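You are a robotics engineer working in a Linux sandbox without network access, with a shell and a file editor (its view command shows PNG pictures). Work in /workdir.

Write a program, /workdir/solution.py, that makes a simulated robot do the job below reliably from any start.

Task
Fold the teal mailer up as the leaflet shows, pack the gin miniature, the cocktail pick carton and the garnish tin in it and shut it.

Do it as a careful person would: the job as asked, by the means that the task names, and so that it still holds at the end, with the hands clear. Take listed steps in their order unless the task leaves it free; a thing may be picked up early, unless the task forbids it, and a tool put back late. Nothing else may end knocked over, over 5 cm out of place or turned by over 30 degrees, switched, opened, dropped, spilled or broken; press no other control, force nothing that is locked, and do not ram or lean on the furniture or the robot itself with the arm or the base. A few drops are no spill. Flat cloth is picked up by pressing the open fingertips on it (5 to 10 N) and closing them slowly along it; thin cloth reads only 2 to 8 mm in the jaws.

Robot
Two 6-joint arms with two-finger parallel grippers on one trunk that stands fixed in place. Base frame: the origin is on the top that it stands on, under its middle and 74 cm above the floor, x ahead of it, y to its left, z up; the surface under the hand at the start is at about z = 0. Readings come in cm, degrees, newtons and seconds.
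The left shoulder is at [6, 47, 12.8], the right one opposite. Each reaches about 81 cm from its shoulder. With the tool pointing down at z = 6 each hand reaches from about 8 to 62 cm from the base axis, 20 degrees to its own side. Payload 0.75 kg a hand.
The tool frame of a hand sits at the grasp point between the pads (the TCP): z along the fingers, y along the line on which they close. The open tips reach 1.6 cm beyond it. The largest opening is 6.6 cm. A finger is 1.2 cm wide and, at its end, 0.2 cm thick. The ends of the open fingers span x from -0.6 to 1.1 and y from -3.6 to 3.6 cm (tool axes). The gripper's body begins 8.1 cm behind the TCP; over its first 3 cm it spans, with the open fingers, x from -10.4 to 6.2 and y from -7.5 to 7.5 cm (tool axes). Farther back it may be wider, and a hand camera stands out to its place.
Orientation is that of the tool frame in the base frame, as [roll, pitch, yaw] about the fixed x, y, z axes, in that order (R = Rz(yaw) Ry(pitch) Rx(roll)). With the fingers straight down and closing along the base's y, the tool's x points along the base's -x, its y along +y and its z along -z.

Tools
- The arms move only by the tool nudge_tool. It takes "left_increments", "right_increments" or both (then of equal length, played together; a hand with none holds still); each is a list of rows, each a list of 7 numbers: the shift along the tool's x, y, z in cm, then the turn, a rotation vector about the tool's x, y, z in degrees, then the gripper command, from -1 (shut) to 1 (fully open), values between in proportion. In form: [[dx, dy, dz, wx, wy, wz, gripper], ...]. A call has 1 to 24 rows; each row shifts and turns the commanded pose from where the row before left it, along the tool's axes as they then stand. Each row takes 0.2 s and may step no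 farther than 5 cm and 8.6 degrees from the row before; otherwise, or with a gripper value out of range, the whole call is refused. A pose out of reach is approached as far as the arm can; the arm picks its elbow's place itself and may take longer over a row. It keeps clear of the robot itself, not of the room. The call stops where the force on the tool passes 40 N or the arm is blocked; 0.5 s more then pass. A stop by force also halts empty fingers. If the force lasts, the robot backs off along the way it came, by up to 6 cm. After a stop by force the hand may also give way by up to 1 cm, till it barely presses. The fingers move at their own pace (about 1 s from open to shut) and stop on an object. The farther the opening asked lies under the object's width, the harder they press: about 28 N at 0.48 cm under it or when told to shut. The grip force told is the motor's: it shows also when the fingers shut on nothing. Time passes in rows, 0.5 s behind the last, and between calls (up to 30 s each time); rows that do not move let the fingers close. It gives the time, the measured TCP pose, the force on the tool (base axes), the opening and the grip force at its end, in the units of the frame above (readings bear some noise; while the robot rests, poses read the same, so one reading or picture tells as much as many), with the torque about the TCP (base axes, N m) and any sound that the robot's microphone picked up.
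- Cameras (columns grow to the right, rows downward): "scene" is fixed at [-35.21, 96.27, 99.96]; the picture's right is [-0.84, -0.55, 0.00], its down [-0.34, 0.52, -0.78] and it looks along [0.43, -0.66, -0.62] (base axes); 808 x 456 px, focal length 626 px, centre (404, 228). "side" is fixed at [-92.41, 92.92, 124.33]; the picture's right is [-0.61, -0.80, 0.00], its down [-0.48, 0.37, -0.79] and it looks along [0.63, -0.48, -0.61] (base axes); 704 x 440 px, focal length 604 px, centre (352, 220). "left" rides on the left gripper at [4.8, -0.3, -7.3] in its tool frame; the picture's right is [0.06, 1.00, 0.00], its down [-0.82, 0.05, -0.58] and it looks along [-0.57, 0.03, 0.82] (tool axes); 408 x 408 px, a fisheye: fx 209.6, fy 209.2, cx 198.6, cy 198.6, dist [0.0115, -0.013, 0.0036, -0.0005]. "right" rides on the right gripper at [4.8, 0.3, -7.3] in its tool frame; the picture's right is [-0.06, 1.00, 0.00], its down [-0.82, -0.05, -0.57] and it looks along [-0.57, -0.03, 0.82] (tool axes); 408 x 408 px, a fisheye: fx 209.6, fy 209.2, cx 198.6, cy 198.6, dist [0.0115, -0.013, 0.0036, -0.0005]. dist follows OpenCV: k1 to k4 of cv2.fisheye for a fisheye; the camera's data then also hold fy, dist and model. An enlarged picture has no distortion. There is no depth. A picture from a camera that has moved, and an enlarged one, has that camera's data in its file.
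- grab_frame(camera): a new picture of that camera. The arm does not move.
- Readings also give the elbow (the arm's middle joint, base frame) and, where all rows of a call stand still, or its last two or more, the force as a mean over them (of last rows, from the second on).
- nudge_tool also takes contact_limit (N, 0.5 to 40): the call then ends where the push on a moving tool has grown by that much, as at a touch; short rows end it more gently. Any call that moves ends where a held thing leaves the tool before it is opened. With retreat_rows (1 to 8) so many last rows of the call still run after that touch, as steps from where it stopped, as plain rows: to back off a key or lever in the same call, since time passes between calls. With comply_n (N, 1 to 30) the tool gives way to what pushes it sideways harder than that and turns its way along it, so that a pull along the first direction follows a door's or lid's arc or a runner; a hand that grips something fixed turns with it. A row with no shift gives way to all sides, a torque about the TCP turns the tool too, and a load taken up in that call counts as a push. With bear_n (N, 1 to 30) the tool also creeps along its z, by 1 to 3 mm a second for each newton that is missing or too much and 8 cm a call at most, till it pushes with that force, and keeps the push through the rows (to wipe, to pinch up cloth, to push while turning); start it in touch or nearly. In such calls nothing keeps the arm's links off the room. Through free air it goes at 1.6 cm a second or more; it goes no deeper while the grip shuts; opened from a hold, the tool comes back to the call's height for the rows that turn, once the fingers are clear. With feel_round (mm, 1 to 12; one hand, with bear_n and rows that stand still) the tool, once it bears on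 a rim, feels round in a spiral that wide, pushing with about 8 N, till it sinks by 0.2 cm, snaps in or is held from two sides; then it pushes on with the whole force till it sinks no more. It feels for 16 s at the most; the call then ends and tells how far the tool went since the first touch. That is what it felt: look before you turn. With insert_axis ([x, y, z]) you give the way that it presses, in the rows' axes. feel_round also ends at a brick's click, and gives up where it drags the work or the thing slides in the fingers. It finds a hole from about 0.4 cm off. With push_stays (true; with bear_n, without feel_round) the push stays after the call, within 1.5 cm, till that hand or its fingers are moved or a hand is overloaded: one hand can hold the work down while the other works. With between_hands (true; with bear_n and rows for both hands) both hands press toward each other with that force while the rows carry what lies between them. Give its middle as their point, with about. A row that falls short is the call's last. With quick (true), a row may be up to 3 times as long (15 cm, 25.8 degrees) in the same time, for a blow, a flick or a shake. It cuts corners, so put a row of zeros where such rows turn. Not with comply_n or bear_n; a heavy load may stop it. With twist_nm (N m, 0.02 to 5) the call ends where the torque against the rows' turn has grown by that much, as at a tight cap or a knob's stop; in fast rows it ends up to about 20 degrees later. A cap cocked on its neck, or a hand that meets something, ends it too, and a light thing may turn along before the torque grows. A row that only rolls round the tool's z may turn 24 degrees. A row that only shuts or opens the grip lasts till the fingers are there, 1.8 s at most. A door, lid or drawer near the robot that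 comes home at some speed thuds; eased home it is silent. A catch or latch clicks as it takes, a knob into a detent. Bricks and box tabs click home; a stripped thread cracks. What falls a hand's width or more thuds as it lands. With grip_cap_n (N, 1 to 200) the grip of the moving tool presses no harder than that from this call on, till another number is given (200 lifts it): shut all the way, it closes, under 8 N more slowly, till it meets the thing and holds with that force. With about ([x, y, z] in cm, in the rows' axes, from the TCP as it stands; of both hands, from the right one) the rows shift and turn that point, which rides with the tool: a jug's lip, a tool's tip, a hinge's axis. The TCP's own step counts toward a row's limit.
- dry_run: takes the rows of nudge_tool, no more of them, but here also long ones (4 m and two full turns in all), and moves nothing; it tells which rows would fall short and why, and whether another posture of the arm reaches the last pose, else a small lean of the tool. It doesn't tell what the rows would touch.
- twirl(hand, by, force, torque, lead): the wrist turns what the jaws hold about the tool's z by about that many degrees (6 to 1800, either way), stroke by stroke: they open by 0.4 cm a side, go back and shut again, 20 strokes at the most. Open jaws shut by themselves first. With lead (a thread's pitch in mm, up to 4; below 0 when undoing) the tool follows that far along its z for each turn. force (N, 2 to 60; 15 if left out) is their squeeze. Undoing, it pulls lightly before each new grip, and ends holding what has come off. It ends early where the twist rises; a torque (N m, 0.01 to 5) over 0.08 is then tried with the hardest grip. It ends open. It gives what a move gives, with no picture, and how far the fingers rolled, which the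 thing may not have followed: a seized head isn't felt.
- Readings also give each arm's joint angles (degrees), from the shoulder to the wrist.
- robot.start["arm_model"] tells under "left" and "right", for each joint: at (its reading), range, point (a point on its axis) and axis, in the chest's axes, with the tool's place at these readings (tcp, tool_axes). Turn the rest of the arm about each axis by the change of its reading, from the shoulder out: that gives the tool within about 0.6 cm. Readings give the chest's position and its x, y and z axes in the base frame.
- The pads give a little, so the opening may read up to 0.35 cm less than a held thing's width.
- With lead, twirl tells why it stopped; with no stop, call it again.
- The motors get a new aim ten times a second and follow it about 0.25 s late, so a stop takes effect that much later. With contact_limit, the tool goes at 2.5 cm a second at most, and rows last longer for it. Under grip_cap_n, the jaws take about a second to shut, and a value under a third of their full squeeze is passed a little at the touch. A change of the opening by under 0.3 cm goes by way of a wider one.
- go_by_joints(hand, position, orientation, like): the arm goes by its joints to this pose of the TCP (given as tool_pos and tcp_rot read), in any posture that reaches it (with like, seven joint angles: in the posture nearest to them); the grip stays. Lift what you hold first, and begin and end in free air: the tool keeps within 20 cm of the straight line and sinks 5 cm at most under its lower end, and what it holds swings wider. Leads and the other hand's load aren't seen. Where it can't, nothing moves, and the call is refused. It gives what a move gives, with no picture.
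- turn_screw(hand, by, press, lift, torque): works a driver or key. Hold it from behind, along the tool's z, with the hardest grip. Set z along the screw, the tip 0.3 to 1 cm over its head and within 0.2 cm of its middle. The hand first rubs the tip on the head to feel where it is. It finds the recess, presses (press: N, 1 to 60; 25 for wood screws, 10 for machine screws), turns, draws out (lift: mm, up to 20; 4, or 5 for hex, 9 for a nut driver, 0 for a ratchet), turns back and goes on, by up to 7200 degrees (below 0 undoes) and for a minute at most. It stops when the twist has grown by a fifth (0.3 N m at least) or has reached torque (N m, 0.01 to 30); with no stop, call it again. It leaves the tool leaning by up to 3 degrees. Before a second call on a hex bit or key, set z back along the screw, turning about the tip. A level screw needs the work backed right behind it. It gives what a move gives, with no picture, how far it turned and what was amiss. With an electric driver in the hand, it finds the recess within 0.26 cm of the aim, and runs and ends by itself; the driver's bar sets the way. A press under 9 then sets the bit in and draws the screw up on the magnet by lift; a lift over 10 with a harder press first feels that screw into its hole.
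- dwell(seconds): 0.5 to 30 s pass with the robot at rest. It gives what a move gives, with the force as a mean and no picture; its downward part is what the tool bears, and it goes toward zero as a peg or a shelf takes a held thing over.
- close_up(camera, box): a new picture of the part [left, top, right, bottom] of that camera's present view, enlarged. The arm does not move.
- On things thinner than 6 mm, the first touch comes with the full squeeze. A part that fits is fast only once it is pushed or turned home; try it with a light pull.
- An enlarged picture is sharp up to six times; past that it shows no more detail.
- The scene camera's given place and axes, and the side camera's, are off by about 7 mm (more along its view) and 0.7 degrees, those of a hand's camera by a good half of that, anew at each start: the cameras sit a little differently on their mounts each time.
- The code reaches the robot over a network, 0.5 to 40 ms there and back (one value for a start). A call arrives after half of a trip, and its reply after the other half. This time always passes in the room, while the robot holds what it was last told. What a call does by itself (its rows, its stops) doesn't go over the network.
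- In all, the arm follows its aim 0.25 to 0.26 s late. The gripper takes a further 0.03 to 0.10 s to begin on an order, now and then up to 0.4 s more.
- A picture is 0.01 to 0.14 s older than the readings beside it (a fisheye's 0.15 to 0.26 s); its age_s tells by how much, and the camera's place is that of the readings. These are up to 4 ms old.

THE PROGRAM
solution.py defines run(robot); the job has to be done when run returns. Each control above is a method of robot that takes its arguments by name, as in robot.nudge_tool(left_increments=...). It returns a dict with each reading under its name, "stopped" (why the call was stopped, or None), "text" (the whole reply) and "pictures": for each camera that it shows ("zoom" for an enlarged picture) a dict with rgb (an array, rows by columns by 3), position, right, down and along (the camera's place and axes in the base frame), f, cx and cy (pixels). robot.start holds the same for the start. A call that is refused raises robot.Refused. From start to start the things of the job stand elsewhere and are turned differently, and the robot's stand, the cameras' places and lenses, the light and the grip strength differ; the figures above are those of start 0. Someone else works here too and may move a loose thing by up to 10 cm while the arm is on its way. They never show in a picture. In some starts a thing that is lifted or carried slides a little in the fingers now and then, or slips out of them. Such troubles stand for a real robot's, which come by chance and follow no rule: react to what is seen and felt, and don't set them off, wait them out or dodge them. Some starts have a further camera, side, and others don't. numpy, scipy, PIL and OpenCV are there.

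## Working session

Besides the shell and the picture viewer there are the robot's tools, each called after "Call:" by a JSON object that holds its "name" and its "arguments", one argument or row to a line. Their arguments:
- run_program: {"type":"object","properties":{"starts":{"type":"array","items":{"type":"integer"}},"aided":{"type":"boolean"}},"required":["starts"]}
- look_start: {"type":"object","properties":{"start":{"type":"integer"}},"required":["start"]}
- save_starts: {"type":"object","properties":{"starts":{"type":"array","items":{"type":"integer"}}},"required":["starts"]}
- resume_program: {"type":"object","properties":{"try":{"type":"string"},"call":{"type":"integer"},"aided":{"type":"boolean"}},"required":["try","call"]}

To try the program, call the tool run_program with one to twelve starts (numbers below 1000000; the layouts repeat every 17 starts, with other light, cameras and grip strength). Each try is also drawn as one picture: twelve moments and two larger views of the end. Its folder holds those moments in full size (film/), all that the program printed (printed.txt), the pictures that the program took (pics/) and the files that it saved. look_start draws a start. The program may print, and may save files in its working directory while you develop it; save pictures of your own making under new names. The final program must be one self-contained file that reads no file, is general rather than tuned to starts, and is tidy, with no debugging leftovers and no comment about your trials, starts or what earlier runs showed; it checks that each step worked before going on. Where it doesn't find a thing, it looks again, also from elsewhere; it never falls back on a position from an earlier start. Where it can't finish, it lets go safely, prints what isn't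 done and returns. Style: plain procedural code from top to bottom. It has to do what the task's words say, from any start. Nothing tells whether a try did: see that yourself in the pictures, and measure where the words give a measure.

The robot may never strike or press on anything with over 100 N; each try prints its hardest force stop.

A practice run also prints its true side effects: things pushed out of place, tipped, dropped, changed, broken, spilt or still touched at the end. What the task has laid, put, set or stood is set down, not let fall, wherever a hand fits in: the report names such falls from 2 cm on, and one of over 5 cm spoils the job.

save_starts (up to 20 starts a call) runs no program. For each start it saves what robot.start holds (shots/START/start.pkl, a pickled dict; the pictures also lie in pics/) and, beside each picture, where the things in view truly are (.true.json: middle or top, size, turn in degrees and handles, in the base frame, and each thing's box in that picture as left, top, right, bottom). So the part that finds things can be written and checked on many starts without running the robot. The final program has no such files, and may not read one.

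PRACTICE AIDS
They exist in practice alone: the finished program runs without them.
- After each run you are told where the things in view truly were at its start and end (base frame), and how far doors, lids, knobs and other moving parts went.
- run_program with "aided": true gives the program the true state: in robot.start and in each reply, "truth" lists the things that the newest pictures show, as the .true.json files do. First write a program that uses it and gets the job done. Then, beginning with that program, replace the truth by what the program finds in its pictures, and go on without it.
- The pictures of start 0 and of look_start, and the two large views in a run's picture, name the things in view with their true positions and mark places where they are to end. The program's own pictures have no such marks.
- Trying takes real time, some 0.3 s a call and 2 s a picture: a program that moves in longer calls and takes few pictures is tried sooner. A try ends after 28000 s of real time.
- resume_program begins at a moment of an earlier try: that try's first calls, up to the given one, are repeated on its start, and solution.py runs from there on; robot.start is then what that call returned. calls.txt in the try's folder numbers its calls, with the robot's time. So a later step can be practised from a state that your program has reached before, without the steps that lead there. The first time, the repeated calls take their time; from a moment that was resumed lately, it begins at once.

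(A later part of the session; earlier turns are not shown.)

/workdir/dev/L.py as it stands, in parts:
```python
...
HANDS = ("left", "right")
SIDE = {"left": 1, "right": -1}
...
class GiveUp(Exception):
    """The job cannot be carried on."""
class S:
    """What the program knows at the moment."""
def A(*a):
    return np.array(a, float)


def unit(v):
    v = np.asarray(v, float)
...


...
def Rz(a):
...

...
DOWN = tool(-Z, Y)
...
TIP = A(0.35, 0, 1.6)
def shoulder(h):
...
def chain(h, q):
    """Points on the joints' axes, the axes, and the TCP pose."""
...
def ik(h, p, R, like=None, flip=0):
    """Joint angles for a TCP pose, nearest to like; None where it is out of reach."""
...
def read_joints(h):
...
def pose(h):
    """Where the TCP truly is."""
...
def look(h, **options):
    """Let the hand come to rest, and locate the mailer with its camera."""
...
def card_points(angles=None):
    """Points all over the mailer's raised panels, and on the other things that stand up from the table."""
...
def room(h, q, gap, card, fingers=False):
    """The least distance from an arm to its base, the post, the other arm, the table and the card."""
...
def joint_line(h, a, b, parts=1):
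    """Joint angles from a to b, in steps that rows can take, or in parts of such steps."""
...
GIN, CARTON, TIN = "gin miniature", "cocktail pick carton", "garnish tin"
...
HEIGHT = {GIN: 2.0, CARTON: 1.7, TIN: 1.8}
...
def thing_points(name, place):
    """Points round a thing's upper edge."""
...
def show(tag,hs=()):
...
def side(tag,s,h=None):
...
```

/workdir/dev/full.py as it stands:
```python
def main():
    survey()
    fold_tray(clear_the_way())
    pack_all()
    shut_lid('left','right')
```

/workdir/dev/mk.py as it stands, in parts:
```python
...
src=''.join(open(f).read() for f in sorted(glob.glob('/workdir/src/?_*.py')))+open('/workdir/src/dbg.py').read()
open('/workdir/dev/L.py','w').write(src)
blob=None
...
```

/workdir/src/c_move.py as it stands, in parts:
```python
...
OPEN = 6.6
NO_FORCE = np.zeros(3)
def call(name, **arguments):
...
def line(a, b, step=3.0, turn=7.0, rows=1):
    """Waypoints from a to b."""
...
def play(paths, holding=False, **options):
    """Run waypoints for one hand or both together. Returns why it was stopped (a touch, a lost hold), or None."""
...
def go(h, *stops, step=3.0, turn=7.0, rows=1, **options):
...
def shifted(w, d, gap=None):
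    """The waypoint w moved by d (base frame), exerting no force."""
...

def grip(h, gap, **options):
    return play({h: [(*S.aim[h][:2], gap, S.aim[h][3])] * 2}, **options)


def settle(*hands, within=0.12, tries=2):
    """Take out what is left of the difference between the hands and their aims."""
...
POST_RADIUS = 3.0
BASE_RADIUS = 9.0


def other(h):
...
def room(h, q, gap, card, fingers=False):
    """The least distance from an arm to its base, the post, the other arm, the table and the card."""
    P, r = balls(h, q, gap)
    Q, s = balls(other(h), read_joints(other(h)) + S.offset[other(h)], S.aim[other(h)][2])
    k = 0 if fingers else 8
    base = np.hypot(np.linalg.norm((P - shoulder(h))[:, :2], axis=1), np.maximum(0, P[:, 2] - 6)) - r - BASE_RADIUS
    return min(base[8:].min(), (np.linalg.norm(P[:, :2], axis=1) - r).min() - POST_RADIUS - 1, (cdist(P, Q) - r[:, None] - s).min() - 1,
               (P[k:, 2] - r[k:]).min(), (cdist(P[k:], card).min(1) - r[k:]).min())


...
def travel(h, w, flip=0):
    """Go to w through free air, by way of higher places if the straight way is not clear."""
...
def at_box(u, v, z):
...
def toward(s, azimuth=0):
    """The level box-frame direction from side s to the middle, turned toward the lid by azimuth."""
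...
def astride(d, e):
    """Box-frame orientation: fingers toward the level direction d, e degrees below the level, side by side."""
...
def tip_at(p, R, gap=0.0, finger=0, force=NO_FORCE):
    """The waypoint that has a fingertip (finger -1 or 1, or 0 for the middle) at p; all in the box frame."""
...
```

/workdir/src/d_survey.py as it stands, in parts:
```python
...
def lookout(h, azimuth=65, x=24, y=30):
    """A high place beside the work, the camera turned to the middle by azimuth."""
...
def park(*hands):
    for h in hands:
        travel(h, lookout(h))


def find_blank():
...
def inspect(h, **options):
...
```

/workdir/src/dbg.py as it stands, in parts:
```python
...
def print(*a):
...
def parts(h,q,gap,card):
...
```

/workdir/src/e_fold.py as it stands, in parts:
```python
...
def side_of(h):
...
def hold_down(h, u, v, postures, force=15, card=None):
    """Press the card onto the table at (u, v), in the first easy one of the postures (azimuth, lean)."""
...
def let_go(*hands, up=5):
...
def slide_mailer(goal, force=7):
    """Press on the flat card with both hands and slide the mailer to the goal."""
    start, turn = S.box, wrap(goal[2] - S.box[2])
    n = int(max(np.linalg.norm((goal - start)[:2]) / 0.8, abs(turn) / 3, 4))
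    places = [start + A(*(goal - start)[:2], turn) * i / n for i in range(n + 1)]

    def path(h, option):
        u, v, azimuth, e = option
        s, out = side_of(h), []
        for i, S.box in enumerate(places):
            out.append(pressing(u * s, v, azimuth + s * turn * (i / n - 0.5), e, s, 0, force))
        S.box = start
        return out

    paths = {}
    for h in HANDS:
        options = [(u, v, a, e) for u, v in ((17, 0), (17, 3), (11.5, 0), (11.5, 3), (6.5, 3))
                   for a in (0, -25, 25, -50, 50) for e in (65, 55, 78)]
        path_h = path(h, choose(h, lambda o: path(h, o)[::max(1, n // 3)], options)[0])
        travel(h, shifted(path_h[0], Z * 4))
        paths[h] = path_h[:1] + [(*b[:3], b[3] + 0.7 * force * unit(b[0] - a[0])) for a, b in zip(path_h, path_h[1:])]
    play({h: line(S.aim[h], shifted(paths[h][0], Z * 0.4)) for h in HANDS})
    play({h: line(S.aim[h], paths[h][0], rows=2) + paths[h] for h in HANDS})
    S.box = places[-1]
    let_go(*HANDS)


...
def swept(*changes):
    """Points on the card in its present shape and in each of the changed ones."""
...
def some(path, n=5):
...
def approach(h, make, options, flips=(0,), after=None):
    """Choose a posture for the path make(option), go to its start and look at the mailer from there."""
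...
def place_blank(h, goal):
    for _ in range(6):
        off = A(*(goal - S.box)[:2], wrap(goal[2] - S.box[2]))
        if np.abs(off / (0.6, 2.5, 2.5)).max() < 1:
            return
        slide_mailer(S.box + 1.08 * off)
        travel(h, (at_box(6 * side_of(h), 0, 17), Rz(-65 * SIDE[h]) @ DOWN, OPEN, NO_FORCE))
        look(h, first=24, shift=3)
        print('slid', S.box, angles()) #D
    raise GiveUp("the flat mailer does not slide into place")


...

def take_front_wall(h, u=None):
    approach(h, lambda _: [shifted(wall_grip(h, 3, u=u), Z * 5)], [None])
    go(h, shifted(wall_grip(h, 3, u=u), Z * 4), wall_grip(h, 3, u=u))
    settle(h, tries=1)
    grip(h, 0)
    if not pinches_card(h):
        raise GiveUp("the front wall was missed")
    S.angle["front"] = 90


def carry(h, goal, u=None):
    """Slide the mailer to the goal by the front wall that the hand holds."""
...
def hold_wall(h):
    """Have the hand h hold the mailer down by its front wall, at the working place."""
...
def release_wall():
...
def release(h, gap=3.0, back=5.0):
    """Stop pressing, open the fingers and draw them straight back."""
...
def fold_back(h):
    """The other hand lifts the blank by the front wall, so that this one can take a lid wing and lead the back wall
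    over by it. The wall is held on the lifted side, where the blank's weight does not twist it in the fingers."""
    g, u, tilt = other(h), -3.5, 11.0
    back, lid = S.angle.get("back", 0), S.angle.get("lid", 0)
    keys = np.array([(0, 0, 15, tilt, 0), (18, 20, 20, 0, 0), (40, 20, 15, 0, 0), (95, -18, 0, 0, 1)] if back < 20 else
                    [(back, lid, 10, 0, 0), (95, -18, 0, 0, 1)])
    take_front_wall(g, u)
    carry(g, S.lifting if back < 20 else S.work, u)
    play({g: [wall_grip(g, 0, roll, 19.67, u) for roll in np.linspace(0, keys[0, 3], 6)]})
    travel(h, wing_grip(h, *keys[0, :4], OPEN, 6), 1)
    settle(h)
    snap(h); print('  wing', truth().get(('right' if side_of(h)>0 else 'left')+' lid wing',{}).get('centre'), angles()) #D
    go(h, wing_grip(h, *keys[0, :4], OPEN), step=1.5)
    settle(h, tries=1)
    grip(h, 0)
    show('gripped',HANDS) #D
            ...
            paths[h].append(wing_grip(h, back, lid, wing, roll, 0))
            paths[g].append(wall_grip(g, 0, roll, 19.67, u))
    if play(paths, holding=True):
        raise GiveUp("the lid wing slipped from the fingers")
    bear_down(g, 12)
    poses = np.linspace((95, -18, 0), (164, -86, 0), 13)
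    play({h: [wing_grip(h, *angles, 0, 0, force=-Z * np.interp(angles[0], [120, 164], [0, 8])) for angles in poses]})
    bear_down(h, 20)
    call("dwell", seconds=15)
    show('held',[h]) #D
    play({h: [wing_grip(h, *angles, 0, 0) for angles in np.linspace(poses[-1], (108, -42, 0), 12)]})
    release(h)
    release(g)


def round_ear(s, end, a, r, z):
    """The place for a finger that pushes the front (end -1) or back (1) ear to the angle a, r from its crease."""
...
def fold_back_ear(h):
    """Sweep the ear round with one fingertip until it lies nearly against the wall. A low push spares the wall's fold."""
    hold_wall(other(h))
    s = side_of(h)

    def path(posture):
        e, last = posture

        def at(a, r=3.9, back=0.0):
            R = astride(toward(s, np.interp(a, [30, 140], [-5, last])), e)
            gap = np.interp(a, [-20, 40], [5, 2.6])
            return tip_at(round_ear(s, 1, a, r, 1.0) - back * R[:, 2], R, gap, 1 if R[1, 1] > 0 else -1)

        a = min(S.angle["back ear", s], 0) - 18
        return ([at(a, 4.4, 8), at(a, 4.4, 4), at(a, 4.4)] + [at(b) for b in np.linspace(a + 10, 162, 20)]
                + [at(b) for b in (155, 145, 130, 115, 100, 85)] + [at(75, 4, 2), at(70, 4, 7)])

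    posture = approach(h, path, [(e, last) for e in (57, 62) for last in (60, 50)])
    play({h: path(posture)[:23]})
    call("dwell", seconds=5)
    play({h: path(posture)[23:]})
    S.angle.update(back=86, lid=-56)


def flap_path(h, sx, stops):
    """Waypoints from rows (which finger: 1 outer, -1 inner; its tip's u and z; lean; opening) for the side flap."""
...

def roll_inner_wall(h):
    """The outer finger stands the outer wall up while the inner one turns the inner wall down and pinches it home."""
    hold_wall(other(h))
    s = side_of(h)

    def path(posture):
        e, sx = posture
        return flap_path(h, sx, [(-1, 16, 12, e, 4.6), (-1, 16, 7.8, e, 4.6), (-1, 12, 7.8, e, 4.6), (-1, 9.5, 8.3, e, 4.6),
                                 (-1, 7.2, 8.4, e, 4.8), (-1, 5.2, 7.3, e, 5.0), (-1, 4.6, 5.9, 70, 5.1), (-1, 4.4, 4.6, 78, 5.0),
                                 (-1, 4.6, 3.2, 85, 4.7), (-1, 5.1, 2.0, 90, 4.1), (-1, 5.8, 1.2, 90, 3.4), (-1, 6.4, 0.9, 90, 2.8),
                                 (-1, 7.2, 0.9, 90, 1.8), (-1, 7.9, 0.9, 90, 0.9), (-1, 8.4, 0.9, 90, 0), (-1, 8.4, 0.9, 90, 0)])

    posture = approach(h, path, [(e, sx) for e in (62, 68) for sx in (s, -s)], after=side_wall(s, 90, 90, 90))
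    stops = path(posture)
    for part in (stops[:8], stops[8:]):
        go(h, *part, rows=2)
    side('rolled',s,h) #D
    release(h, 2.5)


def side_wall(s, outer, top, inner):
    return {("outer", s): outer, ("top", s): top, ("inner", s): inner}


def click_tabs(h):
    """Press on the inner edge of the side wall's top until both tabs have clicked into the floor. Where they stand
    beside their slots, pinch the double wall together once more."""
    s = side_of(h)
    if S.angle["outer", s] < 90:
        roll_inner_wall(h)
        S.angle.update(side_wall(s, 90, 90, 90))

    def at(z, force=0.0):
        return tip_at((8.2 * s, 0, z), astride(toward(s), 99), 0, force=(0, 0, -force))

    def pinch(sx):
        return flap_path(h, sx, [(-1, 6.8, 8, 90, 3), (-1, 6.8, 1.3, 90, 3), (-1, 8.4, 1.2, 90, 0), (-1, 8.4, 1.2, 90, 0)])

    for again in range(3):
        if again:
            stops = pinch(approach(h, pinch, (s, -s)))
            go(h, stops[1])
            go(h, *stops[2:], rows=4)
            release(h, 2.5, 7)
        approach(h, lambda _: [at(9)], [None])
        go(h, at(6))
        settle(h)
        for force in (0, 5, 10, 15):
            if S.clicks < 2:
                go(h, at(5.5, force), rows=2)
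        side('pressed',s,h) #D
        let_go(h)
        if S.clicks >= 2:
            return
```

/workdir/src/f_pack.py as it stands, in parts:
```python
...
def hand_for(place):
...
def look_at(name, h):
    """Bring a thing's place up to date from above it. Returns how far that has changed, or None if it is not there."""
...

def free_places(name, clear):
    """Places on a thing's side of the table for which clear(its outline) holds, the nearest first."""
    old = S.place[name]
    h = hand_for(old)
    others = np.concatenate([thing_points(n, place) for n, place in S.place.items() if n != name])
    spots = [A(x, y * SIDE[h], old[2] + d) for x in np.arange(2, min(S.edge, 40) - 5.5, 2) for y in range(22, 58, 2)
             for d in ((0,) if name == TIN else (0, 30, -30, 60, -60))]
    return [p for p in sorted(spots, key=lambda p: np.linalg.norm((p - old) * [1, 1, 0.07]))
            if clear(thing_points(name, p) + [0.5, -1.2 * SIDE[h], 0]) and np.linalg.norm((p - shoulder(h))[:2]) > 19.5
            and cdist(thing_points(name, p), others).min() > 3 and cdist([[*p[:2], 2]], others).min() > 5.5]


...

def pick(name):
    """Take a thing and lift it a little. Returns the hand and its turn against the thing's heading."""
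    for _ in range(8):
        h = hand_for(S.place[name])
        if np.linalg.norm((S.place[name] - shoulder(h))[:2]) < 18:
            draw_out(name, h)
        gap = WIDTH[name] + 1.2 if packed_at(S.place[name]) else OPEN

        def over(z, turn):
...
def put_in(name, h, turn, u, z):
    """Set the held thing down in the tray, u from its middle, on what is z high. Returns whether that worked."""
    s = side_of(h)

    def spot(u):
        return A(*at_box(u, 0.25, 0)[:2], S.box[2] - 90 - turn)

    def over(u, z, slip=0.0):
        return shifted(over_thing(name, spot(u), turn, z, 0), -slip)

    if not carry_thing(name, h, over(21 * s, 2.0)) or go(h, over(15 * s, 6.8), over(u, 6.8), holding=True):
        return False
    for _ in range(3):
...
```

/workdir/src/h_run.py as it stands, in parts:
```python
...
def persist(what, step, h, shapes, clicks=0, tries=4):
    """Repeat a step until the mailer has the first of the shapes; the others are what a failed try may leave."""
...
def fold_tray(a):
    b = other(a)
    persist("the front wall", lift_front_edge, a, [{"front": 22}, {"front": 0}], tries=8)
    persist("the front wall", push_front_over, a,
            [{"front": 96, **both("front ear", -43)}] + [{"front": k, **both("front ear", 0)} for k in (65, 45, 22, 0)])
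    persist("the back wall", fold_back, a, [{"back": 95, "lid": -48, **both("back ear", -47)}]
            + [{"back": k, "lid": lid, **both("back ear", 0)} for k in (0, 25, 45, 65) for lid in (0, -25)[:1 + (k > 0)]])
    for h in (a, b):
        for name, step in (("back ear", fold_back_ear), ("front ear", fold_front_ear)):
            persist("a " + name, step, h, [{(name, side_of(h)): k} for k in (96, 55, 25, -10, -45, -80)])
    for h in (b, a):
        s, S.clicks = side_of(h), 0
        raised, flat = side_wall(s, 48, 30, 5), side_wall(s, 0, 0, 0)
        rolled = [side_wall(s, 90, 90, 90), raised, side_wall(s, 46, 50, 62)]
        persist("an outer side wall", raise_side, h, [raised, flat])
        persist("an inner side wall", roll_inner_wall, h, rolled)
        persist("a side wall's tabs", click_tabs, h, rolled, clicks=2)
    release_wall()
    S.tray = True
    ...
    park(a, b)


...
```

```bash
cd /workdir; rm -rf src_bak2; cp -r src src_bak2; cat > dev/ed.py <<'EOF'
def sub(f,a,b,n=1):
    p='/workdir/src/'+f; s=open(p).read()
    assert s.count(a)>=1,(f,a[:60])
    assert n is None or s.count(a)==n,(f,a[:60],s.count(a))
    open(p,'w').write(s.replace(a,b))
def between(f,a,b,new):
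    p='/workdir/src/'+f; s=open(p).read(); i=s.index(a); j=s.index(b,i+1) if b else len(s)
    open(p,'w').write(s[:i]+new+s[j:])
EOF
cat > /tmp/e1.py <<'EOF'
import sys; sys.path.insert(0,'/workdir/dev')
from ed import *
sub('c_move.py','''def grip(h, gap, **options):
    return play({h: [(*S.aim[h][:2], gap, S.aim[h][3])] * 2}, **options)''','''def grip(h, gap, squeeze=200):
    play({h: [(*S.aim[h][:2], gap, S.aim[h][3])] * 2}, grip_cap_n=squeeze)''')
sub('c_move.py','''    return min(base[8:].min(), (np.linalg.norm(P[:, :2], axis=1) - r).min() - POST_RADIUS - 1, (cdist(P, Q) - r[:, None] - s).min() - 1,
               (P[k:, 2] - r[k:]).min(), (cdist(P[k:], card).min(1) - r[k:]).min())''','''    folded = np.linalg.norm(chain(h, q)[0][4] - shoulder(h)) - LEAST_REACH
    return min(base[8:].min(), folded, (np.linalg.norm(P[:, :2], axis=1) - r).min() - POST_RADIUS - 1,
               (cdist(P, Q) - r[:, None] - s).min() - 1, (P[k:, 2] - r[k:]).min(), (cdist(P[k:], card).min(1) - r[k:]).min())''')
sub('c_move.py','BASE_RADIUS = 9.0\n','BASE_RADIUS = 9.0\nLEAST_REACH = 19.4\n')
sub('d_survey.py','''    for h in hands:
        travel(h, lookout(h))
''','''    for h in hands:
        if np.linalg.norm(S.aim[h][0] - lookout(h)[0]) > 0.5:
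            travel(h, lookout(h))
''')
sub('e_fold.py','''    play({h: line(S.aim[h], paths[h][0], rows=2) + paths[h] for h in HANDS})
''','''    play({h: line(S.aim[h], paths[h][0], rows=2) for h in HANDS})
    for i in range(1, n + 1, 3):
        play({h: paths[h][i:i + 3] for h in HANDS})
        S.box = places[min(i + 2, n)]
''')
sub('e_fold.py','''    S.box = places[-1]
    let_go(*HANDS)''','''    let_go(*HANDS)''')
sub('e_fold.py','''        travel(h, (at_box(6 * side_of(h), 0, 17), Rz(-65 * SIDE[h]) @ DOWN, OPEN, NO_FORCE))
        look(h, first=24, shift=3)''','''        inspect(h, first=24, shift=3)''')
sub('e_fold.py','''    s = side_of(h)
    hold_down(other(h), -6 * s''','''    s = side_of(h)
    park(h)
    hold_down(other(h), -6 * s''')
sub('e_fold.py','> 0.065','> 0.025')
sub('e_fold.py','''def take_front_wall(h, u=None):
''','''def take_front_wall(h, u=None):
    park(other(h))
''')
sub('e_fold.py','''    take_front_wall(g, u)
    carry(g, S.lifting''','''    if S.box[1] * SIDE[h] > 5:
        take_front_wall(h)
        carry(h, S.lifting)
        release(h)
    take_front_wall(g, u)
    carry(g, S.lifting''')
sub('e_fold.py','call("dwell", seconds=15)','call("dwell", seconds=28)')
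between('e_fold.py','''        def at(a, r=3.9, back=0.0):''','''    posture = approach(h, path, [(e, last)''','''        def at(a, behind=0.0, back=0.0):
            R = astride(toward(s, np.interp(a, [-20, 40, 140], [8, 3, last])), np.interp(a, [-20, 50], [46, e]))
            gap = np.interp(a, [-20, 40], [5.5, 2.6])
            return tip_at(round_ear(s, 1, a, 3.9, 1.0) + Y * behind - back * R[:, 2], R, gap, 1 if R[1, 1] > 0 else -1)

        a = min(S.angle["back ear", s], 0)
        return ([at(a, 1.8, 7), at(a, 1.8, 3.5), at(a, 1.8), at(a + 7, 0.9)] + [at(b) for b in np.linspace(a + 15, 162, 19)]
                + [at(b) for b in (155, 145, 130, 115, 100, 85)] + [at(75, 0, 2), at(70, 0, 7)])

''')
between('e_fold.py','def roll_inner_wall(h):',None,'''def side_wall(s, outer, top, inner):
    return {("outer", s): outer, ("top", s): top, ("inner", s): inner}


def draw_tabs_down(h):
    """Ease the pinch on the double wall and slide the fingers down it, which draws the tabs into the floor's slots."""
    w = shifted(S.aim[h], (pose(h)[0] - S.aim[h][0]) * [1, 1, 0])
    for down, force in ((0, 0), (0.2, 14), (0.4, 20), (0.7, 23)):
        if S.clicks < 2:
            go(h, (w[0] - Z * down, w[1], 0, -force * Z), rows=2, grip_cap_n=15)
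            side('drawn',side_of(h),h) #D
    release(h, 2.5, 7)


def roll_inner_wall(h):
    """The outer finger stands the outer wall up while the inner one turns the inner wall down and pinches it home."""
    hold_wall(other(h))
    s = side_of(h)
    curled = S.angle["inner", s] > 30

    def path(posture):
        e, sx = posture
        over = ([(1, 18, 8, 50, OPEN), (1, 17, 3.4, 50, OPEN), (1, 9.3, 3.4, 50, OPEN)] if curled else
                [(-1, 16, 12, e, 4.6), (-1, 16, 7.8, e, 4.6), (-1, 12, 7.8, e, 4.6), (-1, 9.5, 8.3, e, 4.6),
                 (-1, 7.2, 8.4, e, 4.8), (-1, 5.2, 7.3, e, 5.0)])
        down = [(4.6, 5.9, 70, 5.1), (4.4, 4.6, 78, 5.0), (4.6, 3.2, 85, 4.7), (5.1, 2.1, 90, 4.1), (5.8, 1.5, 90, 3.4),
                (6.4, 1.4, 90, 2.8), (7.2, 1.4, 90, 1.8), (7.9, 1.4, 90, 0.9), (8.4, 1.4, 90, 0), (8.4, 1.4, 90, 0)]
        return flap_path(h, sx, over + [(-1, *row) for row in down])

    posture = approach(h, path, [(e, sx) for e in (62, 68) for sx in (s, -s)], after=side_wall(s, 90, 90, 90))
    stops = path(posture)
    for part in (stops[:-8], stops[-8:]):
        go(h, *part, rows=2, step=1.5 if curled else 3)
    side('rolled',s,h) #D
    draw_tabs_down(h)


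def click_tabs(h):
    """Press on the inner edge of the side wall's top until both tabs have clicked into the floor. Where they stand
    beside their slots, pinch the double wall together once more."""
    s = side_of(h)
    if S.angle["outer", s] < 90:
        return roll_inner_wall(h)

    def at(z, force=0.0):
        return tip_at((8.2 * s, 0, z), astride(toward(s), 99), 0, force=(0, 0, -force))

    def pinch(sx):
        return flap_path(h, sx, [(-1, 6.8, 8, 90, 3), (-1, 6.8, 1.4, 90, 3), (-1, 8.4, 1.4, 90, 0), (-1, 8.4, 1.4, 90, 0)])

    release_wall()
    park(other(h))
    approach(h, lambda _: [at(9)], [None])
    go(h, at(6))
    settle(h)
    for force in (0, 5, 10, 15):
        if S.clicks < 2:
            go(h, at(5.5, force), rows=2)
    side('pressed',s,h) #D
    let_go(h)
    if S.clicks < 2:
        stops = pinch(approach(h, pinch, (s, -s)))
        go(h, stops[1])
        go(h, *stops[2:], rows=4)
        draw_tabs_down(h)
''')
sub('h_run.py','(96, 55, 25, -10, -45, -80)','(96, 55, 25, -10, -45)')
sub('h_run.py','''        persist("a side wall's tabs", click_tabs, h, rolled, clicks=2)''','''        if S.clicks < 2:
            persist("a side wall's tabs", click_tabs, h, rolled, clicks=2)''')
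between('f_pack.py','def free_places','def pick(','''def free_places(name, clear, turns=(0, 30, -30, 60, -60)):
    """Places on a thing's side of the table for which clear(its outline) holds, the nearest first."""
    old = S.place[name]
    h = hand_for(old)
    others = np.concatenate([thing_points(n, place) for n, place in S.place.items() if n != name])
    spots = [A(x, y * SIDE[h], old[2] + d) for x in np.arange(2, min(S.edge, 40) - 5.5, 2)
             for y in np.arange(max(56, abs(old[1]) + 2), 21, -2) for d in (turns[:1] if name == TIN else turns)]
    return [p for p in sorted(spots, key=lambda p: np.linalg.norm((p - old) * [1, 1, 0.07]))
            if np.linalg.norm((p - shoulder(h))[:2]) > 19.3 and cdist([[*p[:2], 2]], others).min() > 5.5
            and cdist(thing_points(name, p), others).min() > 2.2 and clear(thing_points(name, p) + [0.5, -1.2 * SIDE[h], 0])]


def draw_out(name, h):
    """Press on a thing that lies too near the arm's base to be gripped from above, and slide it out."""
    card = np.r_[swept()[:, :2], [S.box[:2]]]
    goals = free_places(name, lambda P: cdist(P[:, :2], card).min() > 2, (0,))
    if not goals:
        raise GiveUp("there is no room to draw the %s out" % name)
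    R = astride(unit((shoulder(h) - A(*S.place[name][:2], 0)) * [1, 1, 0]), 66) @ Rz(180)

    def at(place, z, force=NO_FORCE):
        return A(*place[:2], HEIGHT[name] + 0.25 + z) - R @ TIP, R, 0, force

    travel(h, (*at(S.place[name], 7)[:2], OPEN, NO_FORCE))
    play({h: [S.aim[h]]})
    if look_at(name, h) is not None:
        start, goal = S.place[name], goals[0]
        go(h, at(start, 3), at(start, 0.5), rows=4)
        settle(h, tries=1)
        go(h, at(start, -0.1, -8 * Z), rows=3)
        for k in (0.33, 0.67, 1):
            go(h, at(start + (goal - start) * k, -0.1, 3 * unit((goal - start) * [1, 1, 0]) - 8 * Z), step=0.8)
        let_go(h)
        S.place[name] = A(*goal[:2], start[2])
        show('drawn out',[h]) #D


''')
EOF
python3 /tmp/e1.py && python3 dev/mk.py dev/full.py && cat dev/mockall.sh && time N=6 dev/mockall.sh 2 4 9 15
```

```text
#!/bin/bash
cd /workdir; for s in "$@"; do echo $s; done | xargs -P2 -I{} sh -c 'OMP_NUM_THREADS=1 python3 dev/mock.py {} > /tmp/mock_{}.txt 2>&1'
for s in "$@"; do echo "== $s: $(grep -v '^ *\^\|^    [a-zA-Z]\|^Traceback' /tmp/mock_$s.txt | sed 's/File "[^"]*", //' | cut -c1-210 | tail -${N:-9})"; done
== 2:   FAILED 133 the left arm finds no clear way ['fold_back:1287', 'travel:764']  M[17.4, 1.4, 0.1]y55t0
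  FAILED 394 the right arm finds no clear way ['fold_wings:1734', 'travel:764']  M[17.4, 1.4, 0.1]y55t0
mock ok t= 680 calls 481
== 4:   FAILED 158 the left arm finds no clear way ['fold_back:1287', 'travel:764']  M[31.5, 5.6, 0.1]y90t0
  FAILED 419 the right arm finds no clear way ['fold_wings:1734', 'travel:764']  M[31.5, 5.6, 0.1]y90t0
mock ok t= 706 calls 506
== 9:   FAILED 149 the right arm finds no clear way ['fold_back:1287', 'travel:764']  M[23.1, -0.4, 0.1]y117t0
  FAILED 410 the right arm finds no clear way ['fold_wings:1734', 'travel:764']  M[23.1, -0.4, 0.1]y117t0
mock ok t= 698 calls 497
== 15:   FAILED 138 the left arm finds no clear way ['fold_back:1287', 'travel:764']  M[22.6, 25.1, 0.1]y93t0
  FAILED 399 the right arm finds no clear way ['fold_wings:1734', 'travel:764']  M[22.6, 25.1, 0.1]y93t0
mock ok t= 699 calls 486
real	0m37.035s
user	1m11.409s
sys	0m0.200s
```

```bash
cd /workdir; sed -i 's/folded = np.linalg.norm(chain(h, q)\[0\]\[4\] - shoulder(h)) - LEAST_REACH/folded = 5 * (np.linalg.norm(chain(h, q)[0][4] - shoulder(h)) - LEAST_REACH)/' src/c_move.py; python3 dev/mk.py dev/full.py && N=6 dev/mockall.sh 2 4 9 15 3 12
```

```text
== 2:   FAILED 133 the left arm finds no clear way ['fold_back:1287', 'travel:764']  M[17.4, 1.4, 0.1]y55t0
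  FAILED 394 the right arm finds no clear way ['fold_wings:1734', 'travel:764']  M[17.4, 1.4, 0.1]y55t0
mock ok t= 680 calls 481
== 4:   FAILED 158 the left arm finds no clear way ['fold_back:1287', 'travel:764']  M[31.5, 5.6, 0.1]y90t0
  FAILED 419 the right arm finds no clear way ['fold_wings:1734', 'travel:764']  M[31.5, 5.6, 0.1]y90t0
mock ok t= 706 calls 506
== 9:   FAILED 149 the right arm finds no clear way ['fold_back:1287', 'travel:764']  M[23.1, -0.4, 0.1]y117t0
  FAILED 410 the right arm finds no clear way ['fold_wings:1734', 'travel:764']  M[23.1, -0.4, 0.1]y117t0
mock ok t= 698 calls 497
== 15:   FAILED 138 the left arm finds no clear way ['fold_back:1287', 'travel:764']  M[22.6, 25.1, 0.1]y93t0
  FAILED 399 the right arm finds no clear way ['fold_wings:1734', 'travel:764']  M[22.6, 25.1, 0.1]y93t0
mock ok t= 699 calls 486
== 3:   FAILED 113 the left arm finds no clear way ['fold_back:1287', 'travel:764']  M[25.8, 7.5, 0.1]y99t0
  FAILED 374 the right arm finds no clear way ['fold_wings:1734', 'travel:764']  M[25.8, 7.5, 0.1]y99t0
mock ok t= 659 calls 461
== 12:   FAILED 130 the right arm finds no clear way ['fold_back:1287', 'travel:764']  M[18.4, -3.7, 0.1]y109t0
  FAILED 401 the right arm finds no clear way ['fold_wings:1734', 'travel:764']  M[18.4, -3.7, 0.1]y109t0
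mock ok t= 690 calls 488
```

```bash
cd /workdir; cat >> src/dbg.py <<'EOF'

_travel=travel
def travel(h,w,flip=0):
    try: return _travel(h,w,flip)
    except GiveUp as e:
        if 'clear way' in str(e):
            now=int(read_joints(h)[4]<0); cp=card_points()
            a,b=ik(h,*S.aim[h][:2],flip=now),ik(h,*w[:2],flip=flip)
            for q in joint_line(h,a,b)[::3]+[b]: print('  way',q.round(),round(room(h,q,w[2],cp,True),1),round(np.linalg.norm(chain(h,q)[0][4]-shoulder(h)),1),parts(h,q,w[2],cp))
        raise
EOF
python3 dev/mk.py dev/full.py && N=30 dev/mockall.sh 3; grep -B12 FAILED /tmp/mock_3.txt | grep -E "way|FAILED" | cut -c1-170
```

```text
== 3:   FAILED 113 the left arm finds no clear way ['fold_back:1287', 'travel:2037', 'travel:764']  M[25.8, 7.5, 0.1]y99t0
  FAILED 374 the right arm finds no clear way ['fold_wings:1734', 'travel:2037', 'travel:764']  M[25.8, 7.5, 0.1]y99t0
mock ok t= 659 calls 461
  FAILED 113 the left arm finds no clear way ['fold_back:1287', 'travel:2037', 'travel:764']  M[25.8, 7.5, 0.1]y99t0
  FAILED 374 the right arm finds no clear way ['fold_wings:1734', 'travel:2037', 'travel:764']  M[25.8, 7.5, 0.1]y99t0
```

```bash
cd /workdir; cat dev/mock.py | head -70; grep -n "_travel\|def travel" solution.py
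```

```text
#!/usr/bin/env python3
"""kinematic-only check of solution.py: reach, joint limits, row limits"""
import sys,pickle,json,glob,runpy,os,numpy as np
from scipy.spatial.transform import Rotation as Rot
G=runpy.run_path('/workdir/solution.py'); G=G['run'].__globals__
st=int(sys.argv[1]); s=pickle.load(open(f'/workdir/shots/{st}/start.pkl','rb'))
T={}
for f in glob.glob(f'/workdir/shots/{st}/pics/*.true.json'):
    for t in json.load(open(f))['things']: T[t['name']]=t
s['truth']=list(T.values())
class Mock:
    class Refused(Exception): pass
    def __init__(m):
        m.start=s; m.t=0; m.n=0; m.p={}; m.q={}; m.g={h:1 for h in G['HANDS']}; m.worst={}
        sent=None
        if G.get('BLOB'):
            import base64,zlib; d=pickle.loads(zlib.decompress(base64.b64decode(G['BLOB']))); sent=d['sent']; m.n=d['n']
        for h in G['HANDS']:
            m.p[h]=sent[h] if sent else (np.array(s[h+'_tool_pos']),Rot.from_euler('xyz',s[h+'_tcp_rot'],degrees=True).as_matrix()); m.q[h]=G['ik'](h,*m.p[h])
        m.start={**s,**m.reply(),'pictures':s['pictures']}
    def reply(m):
        r={'stopped':None,'text':'','clock':m.t,'truth':s['truth'],'pictures':{}}
        for h in m.p:
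            q=m.q[h];k=-G['SIDE'][h]
            r.update({h+'_tool_pos':list(m.p[h][0]),h+'_tcp_rot':list(Rot.from_matrix(m.p[h][1]).as_euler('xyz',degrees=True)),h+'_joint angles':[k*q[0],q[1],0,q[2],k*q[3],q[4],k*q[5]],h+'_ft_force':[0,0,0],h+'_moment':[0,0,0],h+'_finger_gap':3.3*(m.g[h]+1),h+'_grasp_force':0})
        return r
    def nudge_tool(m,**k):
        m.n+=1; n=0; bad={}
        for h in m.p:
            rows=k.get(h+'_increments') or []; n=max(n,len(rows)); assert len(rows)<=24
            for r in rows:
                assert np.linalg.norm(r[:3])<=5 and np.linalg.norm(r[3:6])<=8.6 and abs(r[6])<=1,r
                p,R=m.p[h]; m.p[h]=(p+R@r[:3],R@G['rv'](np.array(r[3:6]))); q=G['ik'](h,*m.p[h],m.q[h]); m.g[h]=r[6]
                if q is None: bad[h]='REACH'; continue
                if G['margin'](q)<3 or abs(q[4])<10 or np.abs(q-m.q[h]).max()>25: bad[h]=('LIMIT/SING',q.round())
                m.q[h]=q
        if bad: print('   !!',m.n,bad)
        m.t+=.5+.2*n; return m.reply()
    def go_by_joints(m,hand,position,orientation,like):
        m.n+=1; m.t+=3; h=hand; k=-G['SIDE'][h]; m.p[h]=(np.array(position),Rot.from_euler('xyz',orientation,degrees=True).as_matrix())
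        m.q[h]=G['ik'](h,*m.p[h],np.array([k*like[0],like[1],like[3],k*like[4],like[5],k*like[6]]))
        if G['margin'](m.q[h])<3: print('   !! jump',m.n,m.q[h].round())
        return m.reply()
    def dwell(m,seconds): m.n+=1; m.t+=seconds; return m.reply()
    def grab_frame(m,camera): m.n+=1; r=m.reply(); r['pictures']={camera:s['pictures'][camera]}; return r
    def close_up(m,camera,box): m.n+=1; return {'stopped':None,'text':'','pictures':{'zoom':s['pictures']['scene']}}
G['calibrate']=lambda v:0; G['align_camera']=lambda *a,**k:None; G['MOCK']=True; G['study_blank']=lambda c:True
G['match_blank']=lambda *a:(1,np.array([*T['teal mailer']['centre'][:2],T['teal mailer']['yaw']],float))
G['fit_mailer']=lambda v,box,angle,**k:(box,angle,99)
if os.path.exists('/workdir/dev/mock_extra.py'): exec(open('/workdir/dev/mock_extra.py').read())
if len(sys.argv)<3: G['show']=lambda *a,**k:None
os.makedirs('/tmp/mock',exist_ok=True); os.chdir('/tmp/mock'); m=Mock(); G['run'](m); print('mock ok t=',round(m.t),'calls',m.n)
733:def travel(h, w, flip=0):
2035:_travel=travel
2036:def travel(h,w,flip=0):
2037:    try: return _travel(h,w,flip)
```

```bash
cd /workdir; grep -n "def print" -A3 solution.py | head; head -30 /tmp/mock_3.txt | cut -c1-200; cat dev/mock_extra.py | head -30
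```

```text
1933:def print(*a):
1934-    if globals().get('MOCK'): builtins.print(*a)
1935-    else: builtins.print(*a,file=(f:=open('log.txt','a'))); f.close()
1936-np.set_printoptions(precision=2, suppress=True, linewidth=200)
  FAILED 113 the left arm finds no clear way ['fold_back:1287', 'travel:2037', 'travel:764']  M[25.8, 7.5, 0.1]y99t0
  FAILED 374 the right arm finds no clear way ['fold_wings:1734', 'travel:2037', 'travel:764']  M[25.8, 7.5, 0.1]y99t0
mock ok t= 659 calls 461
def _spot(c,name,centre=None,within=0,z=0):
    t=T[name]; return (1,np.array([*t['centre'][:2],t['yaw']+90*(name==G['GIN'])],float)) if centre is None else (1,np.array(centre))
G['spot_thing']=_spot; G['holds']=lambda *a:True; G['fit_thing']=lambda c,at,n,p,s:(np.zeros(len(s)),1); G['keep']=lambda *a:None
G['table_edge']=lambda v:({0:67,1:67,4:42.2,7:42.2,8:42.2,11:32,12:32}.get(st,37.2),50)
def _sm(goal,*a,_f=G['slide_mailer'],**k):
    S=G['S']; b=S.box.copy(); _f(goal,*a,**k); S.box=b+(S.box-b)/1.08
G['slide_mailer']=_sm
if len(sys.argv)<3: G['print']=lambda *a,**k: None if str(a[0]).startswith((' ','found','packed','edge','slid')) else print(*a)
G['covered']=lambda *a:np.array([100.,0]); G['shape_seen']=lambda v,s:s[0]; G['pinches_card']=lambda h:True
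def _side(tag,*a): G['S'].clicks=2
G['side']=_side
if len(sys.argv)<3: G['print']=lambda *a,**k: print(*a) if str(a[0]).startswith(('  FAILED','why','Trace')) else None
```

```bash
cd /workdir; sed -i "s/('  FAILED','why','Trace')/('  FAILED','why','Trace','  way')/" dev/mock_extra.py; N=30 dev/mockall.sh 3 | cut -c1-150
```

```text
== 3:   way [-44. -19.  97.   2.  98.  24.] 22.2 44.4 post 27.2 arm 22.2(13, 13) table 35.0 card 33.1(12)
  way [-46. -17. 107.   9.  77.  30.] 17.6 40.8 post 27.9 arm 17.6(13, 13) table 29.4 card 27.6(12)
  way [-47. -16. 116.  16.  56.  37.] 14.5 36.9 post 26.3 arm 14.5(13, 13) table 23.5 card 22.7(9)
  way [-49. -14. 126.  23.  35.  43.] 12.9 32.7 post 23.6 arm 14.0(13, 13) table 18.1 card 17.6(9)
  way [-51. -13. 135.  30.  14.  50.] 9.4 28.3 post 20.5 arm 13.9(2, 13) table 13.4 card 13.3(9)
  way [-53. -11. 145.  37.  -7.  56.] 6.5 23.8 post 18.0 arm 12.5(0, 1) table 9.4 card 10.2(9)
  way [-54. -10. 155.  44. -29.  63.] -1.9 19.0 post 18.0 arm 17.0(0, 1) table 6.2 card 5.4(9)
  way [-55.  -9. 161.  49. -43.  67.] -18.2 15.8 post 15.9 arm 21.9(0, 8) table 4.8 card 3.0(9)
  FAILED 113 the left arm finds no clear way ['fold_back:1287', 'travel:2037', 'travel:764']  M[25.8, 7.5, 0.1]y99t0
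  way [ 60.  -4. 108.  17.  51. 136.] 9.8 40.4 post 15.4 arm 28.5(12, 13) table 20.9 card 15.0(9)
  way [ 63.  -4. 113.  18.  42. 119.] 7.2 38.4 post 15.1 arm 29.7(12, 13) table 18.6 card 11.6(9)
  way [ 65.  -3. 118.  19.  32. 101.] 4.9 36.3 post 13.1 arm 29.7(8, 13) table 17.0 card 8.5(9)
  way [ 68.  -3. 123.  20.  22.  83.] 2.9 34.1 post 11.5 arm 29.9(8, 13) table 14.3 card 6.2(9)
  way [ 71.  -3. 128.  21.  12.  66.] 1.3 31.9 post 10.7 arm 31.2(8, 13) table 11.9 card 4.7(9)
  way [ 73.  -2. 133.  22.   2.  48.] 0.2 29.6 post 10.9 arm 33.5(8, 13) table 10.2 card 2.9(12)
  way [ 76.  -2. 138.  23.  -8.  30.] -0.4 27.3 post 9.7 arm 35.8(13, 13) table 9.2 card 1.4(12)
  way [ 79.  -2. 143.  24. -18.  13.] -0.5 24.9 post 9.2 arm 36.1(13, 13) table 7.7 card 2.2(12)
  way [ 81.  -2. 148.  25. -27.  -5.] -0.8 22.4 post 9.6 arm 37.5(13, 13) table 6.1 card 3.3(10)
  way [ 84.  -1. 153.  26. -37. -23.] 0.2 19.9 post 10.6 arm 40.0(13, 13) table 5.3 card 4.7(10)
  way [ 86.  -1. 158.  26. -47. -40.] -9.9 17.4 post 12.3 arm 43.3(13, 13) table 5.3 card 6.8(10)
  way [ 89.  -1. 163.  27. -57. -58.] -22.7 14.9 post 13.7 arm 44.9(4, 13) table 4.8 card 9.1(10)
  way [ 91.  -1. 166.  28. -64. -70.] -31.3 13.1 post 15.1 arm 45.3(4, 13) table 4.1 card 10.7(10)
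  FAILED 374 the right arm finds no clear way ['fold_wings:1734', 'travel:2037', 'travel:764']  M[25.8, 7.5, 0.1]y99t0
mock ok t= 659 calls 461
```

```bash
cd /workdir; cat > /tmp/e2.py <<'EOF'
import sys; sys.path.insert(0,'/workdir/dev')
from ed import *
between('c_move.py','    folded = 5','    return min(base','')
sub('c_move.py','base[8:].min(), folded, ','base[8:].min(), ')
sub('c_move.py','LEAST_REACH = 19.4\n','')
sub('e_fold.py','''path(h, o)[::max(1, n // 3)], options)[0])''','''some(path(h, o), 4), options, enough=22)[0])''')
sub('e_fold.py','''for u, v in ((17, 0), (17, 3), (11.5, 0), (11.5, 3), (6.5, 3))''','''for u, v in ((17, 0), (17, -3), (11.5, 0), (11.5, -3), (11.5, -7.5), (6.5, 3), (6.5, -8))''')
EOF
python3 /tmp/e2.py; python3 dev/mk.py dev/full.py && N=6 dev/mockall.sh 2 4 9 15 3 12 7 8
```

```text
== 2: mock ok t= 770 calls 523
== 4: mock ok t= 795 calls 548
== 9: mock ok t= 787 calls 539
== 15: mock ok t= 788 calls 528
== 3: mock ok t= 748 calls 503
== 12: mock ok t= 779 calls 530
== 7: mock ok t= 788 calls 540
== 8: mock ok t= 799 calls 546
```

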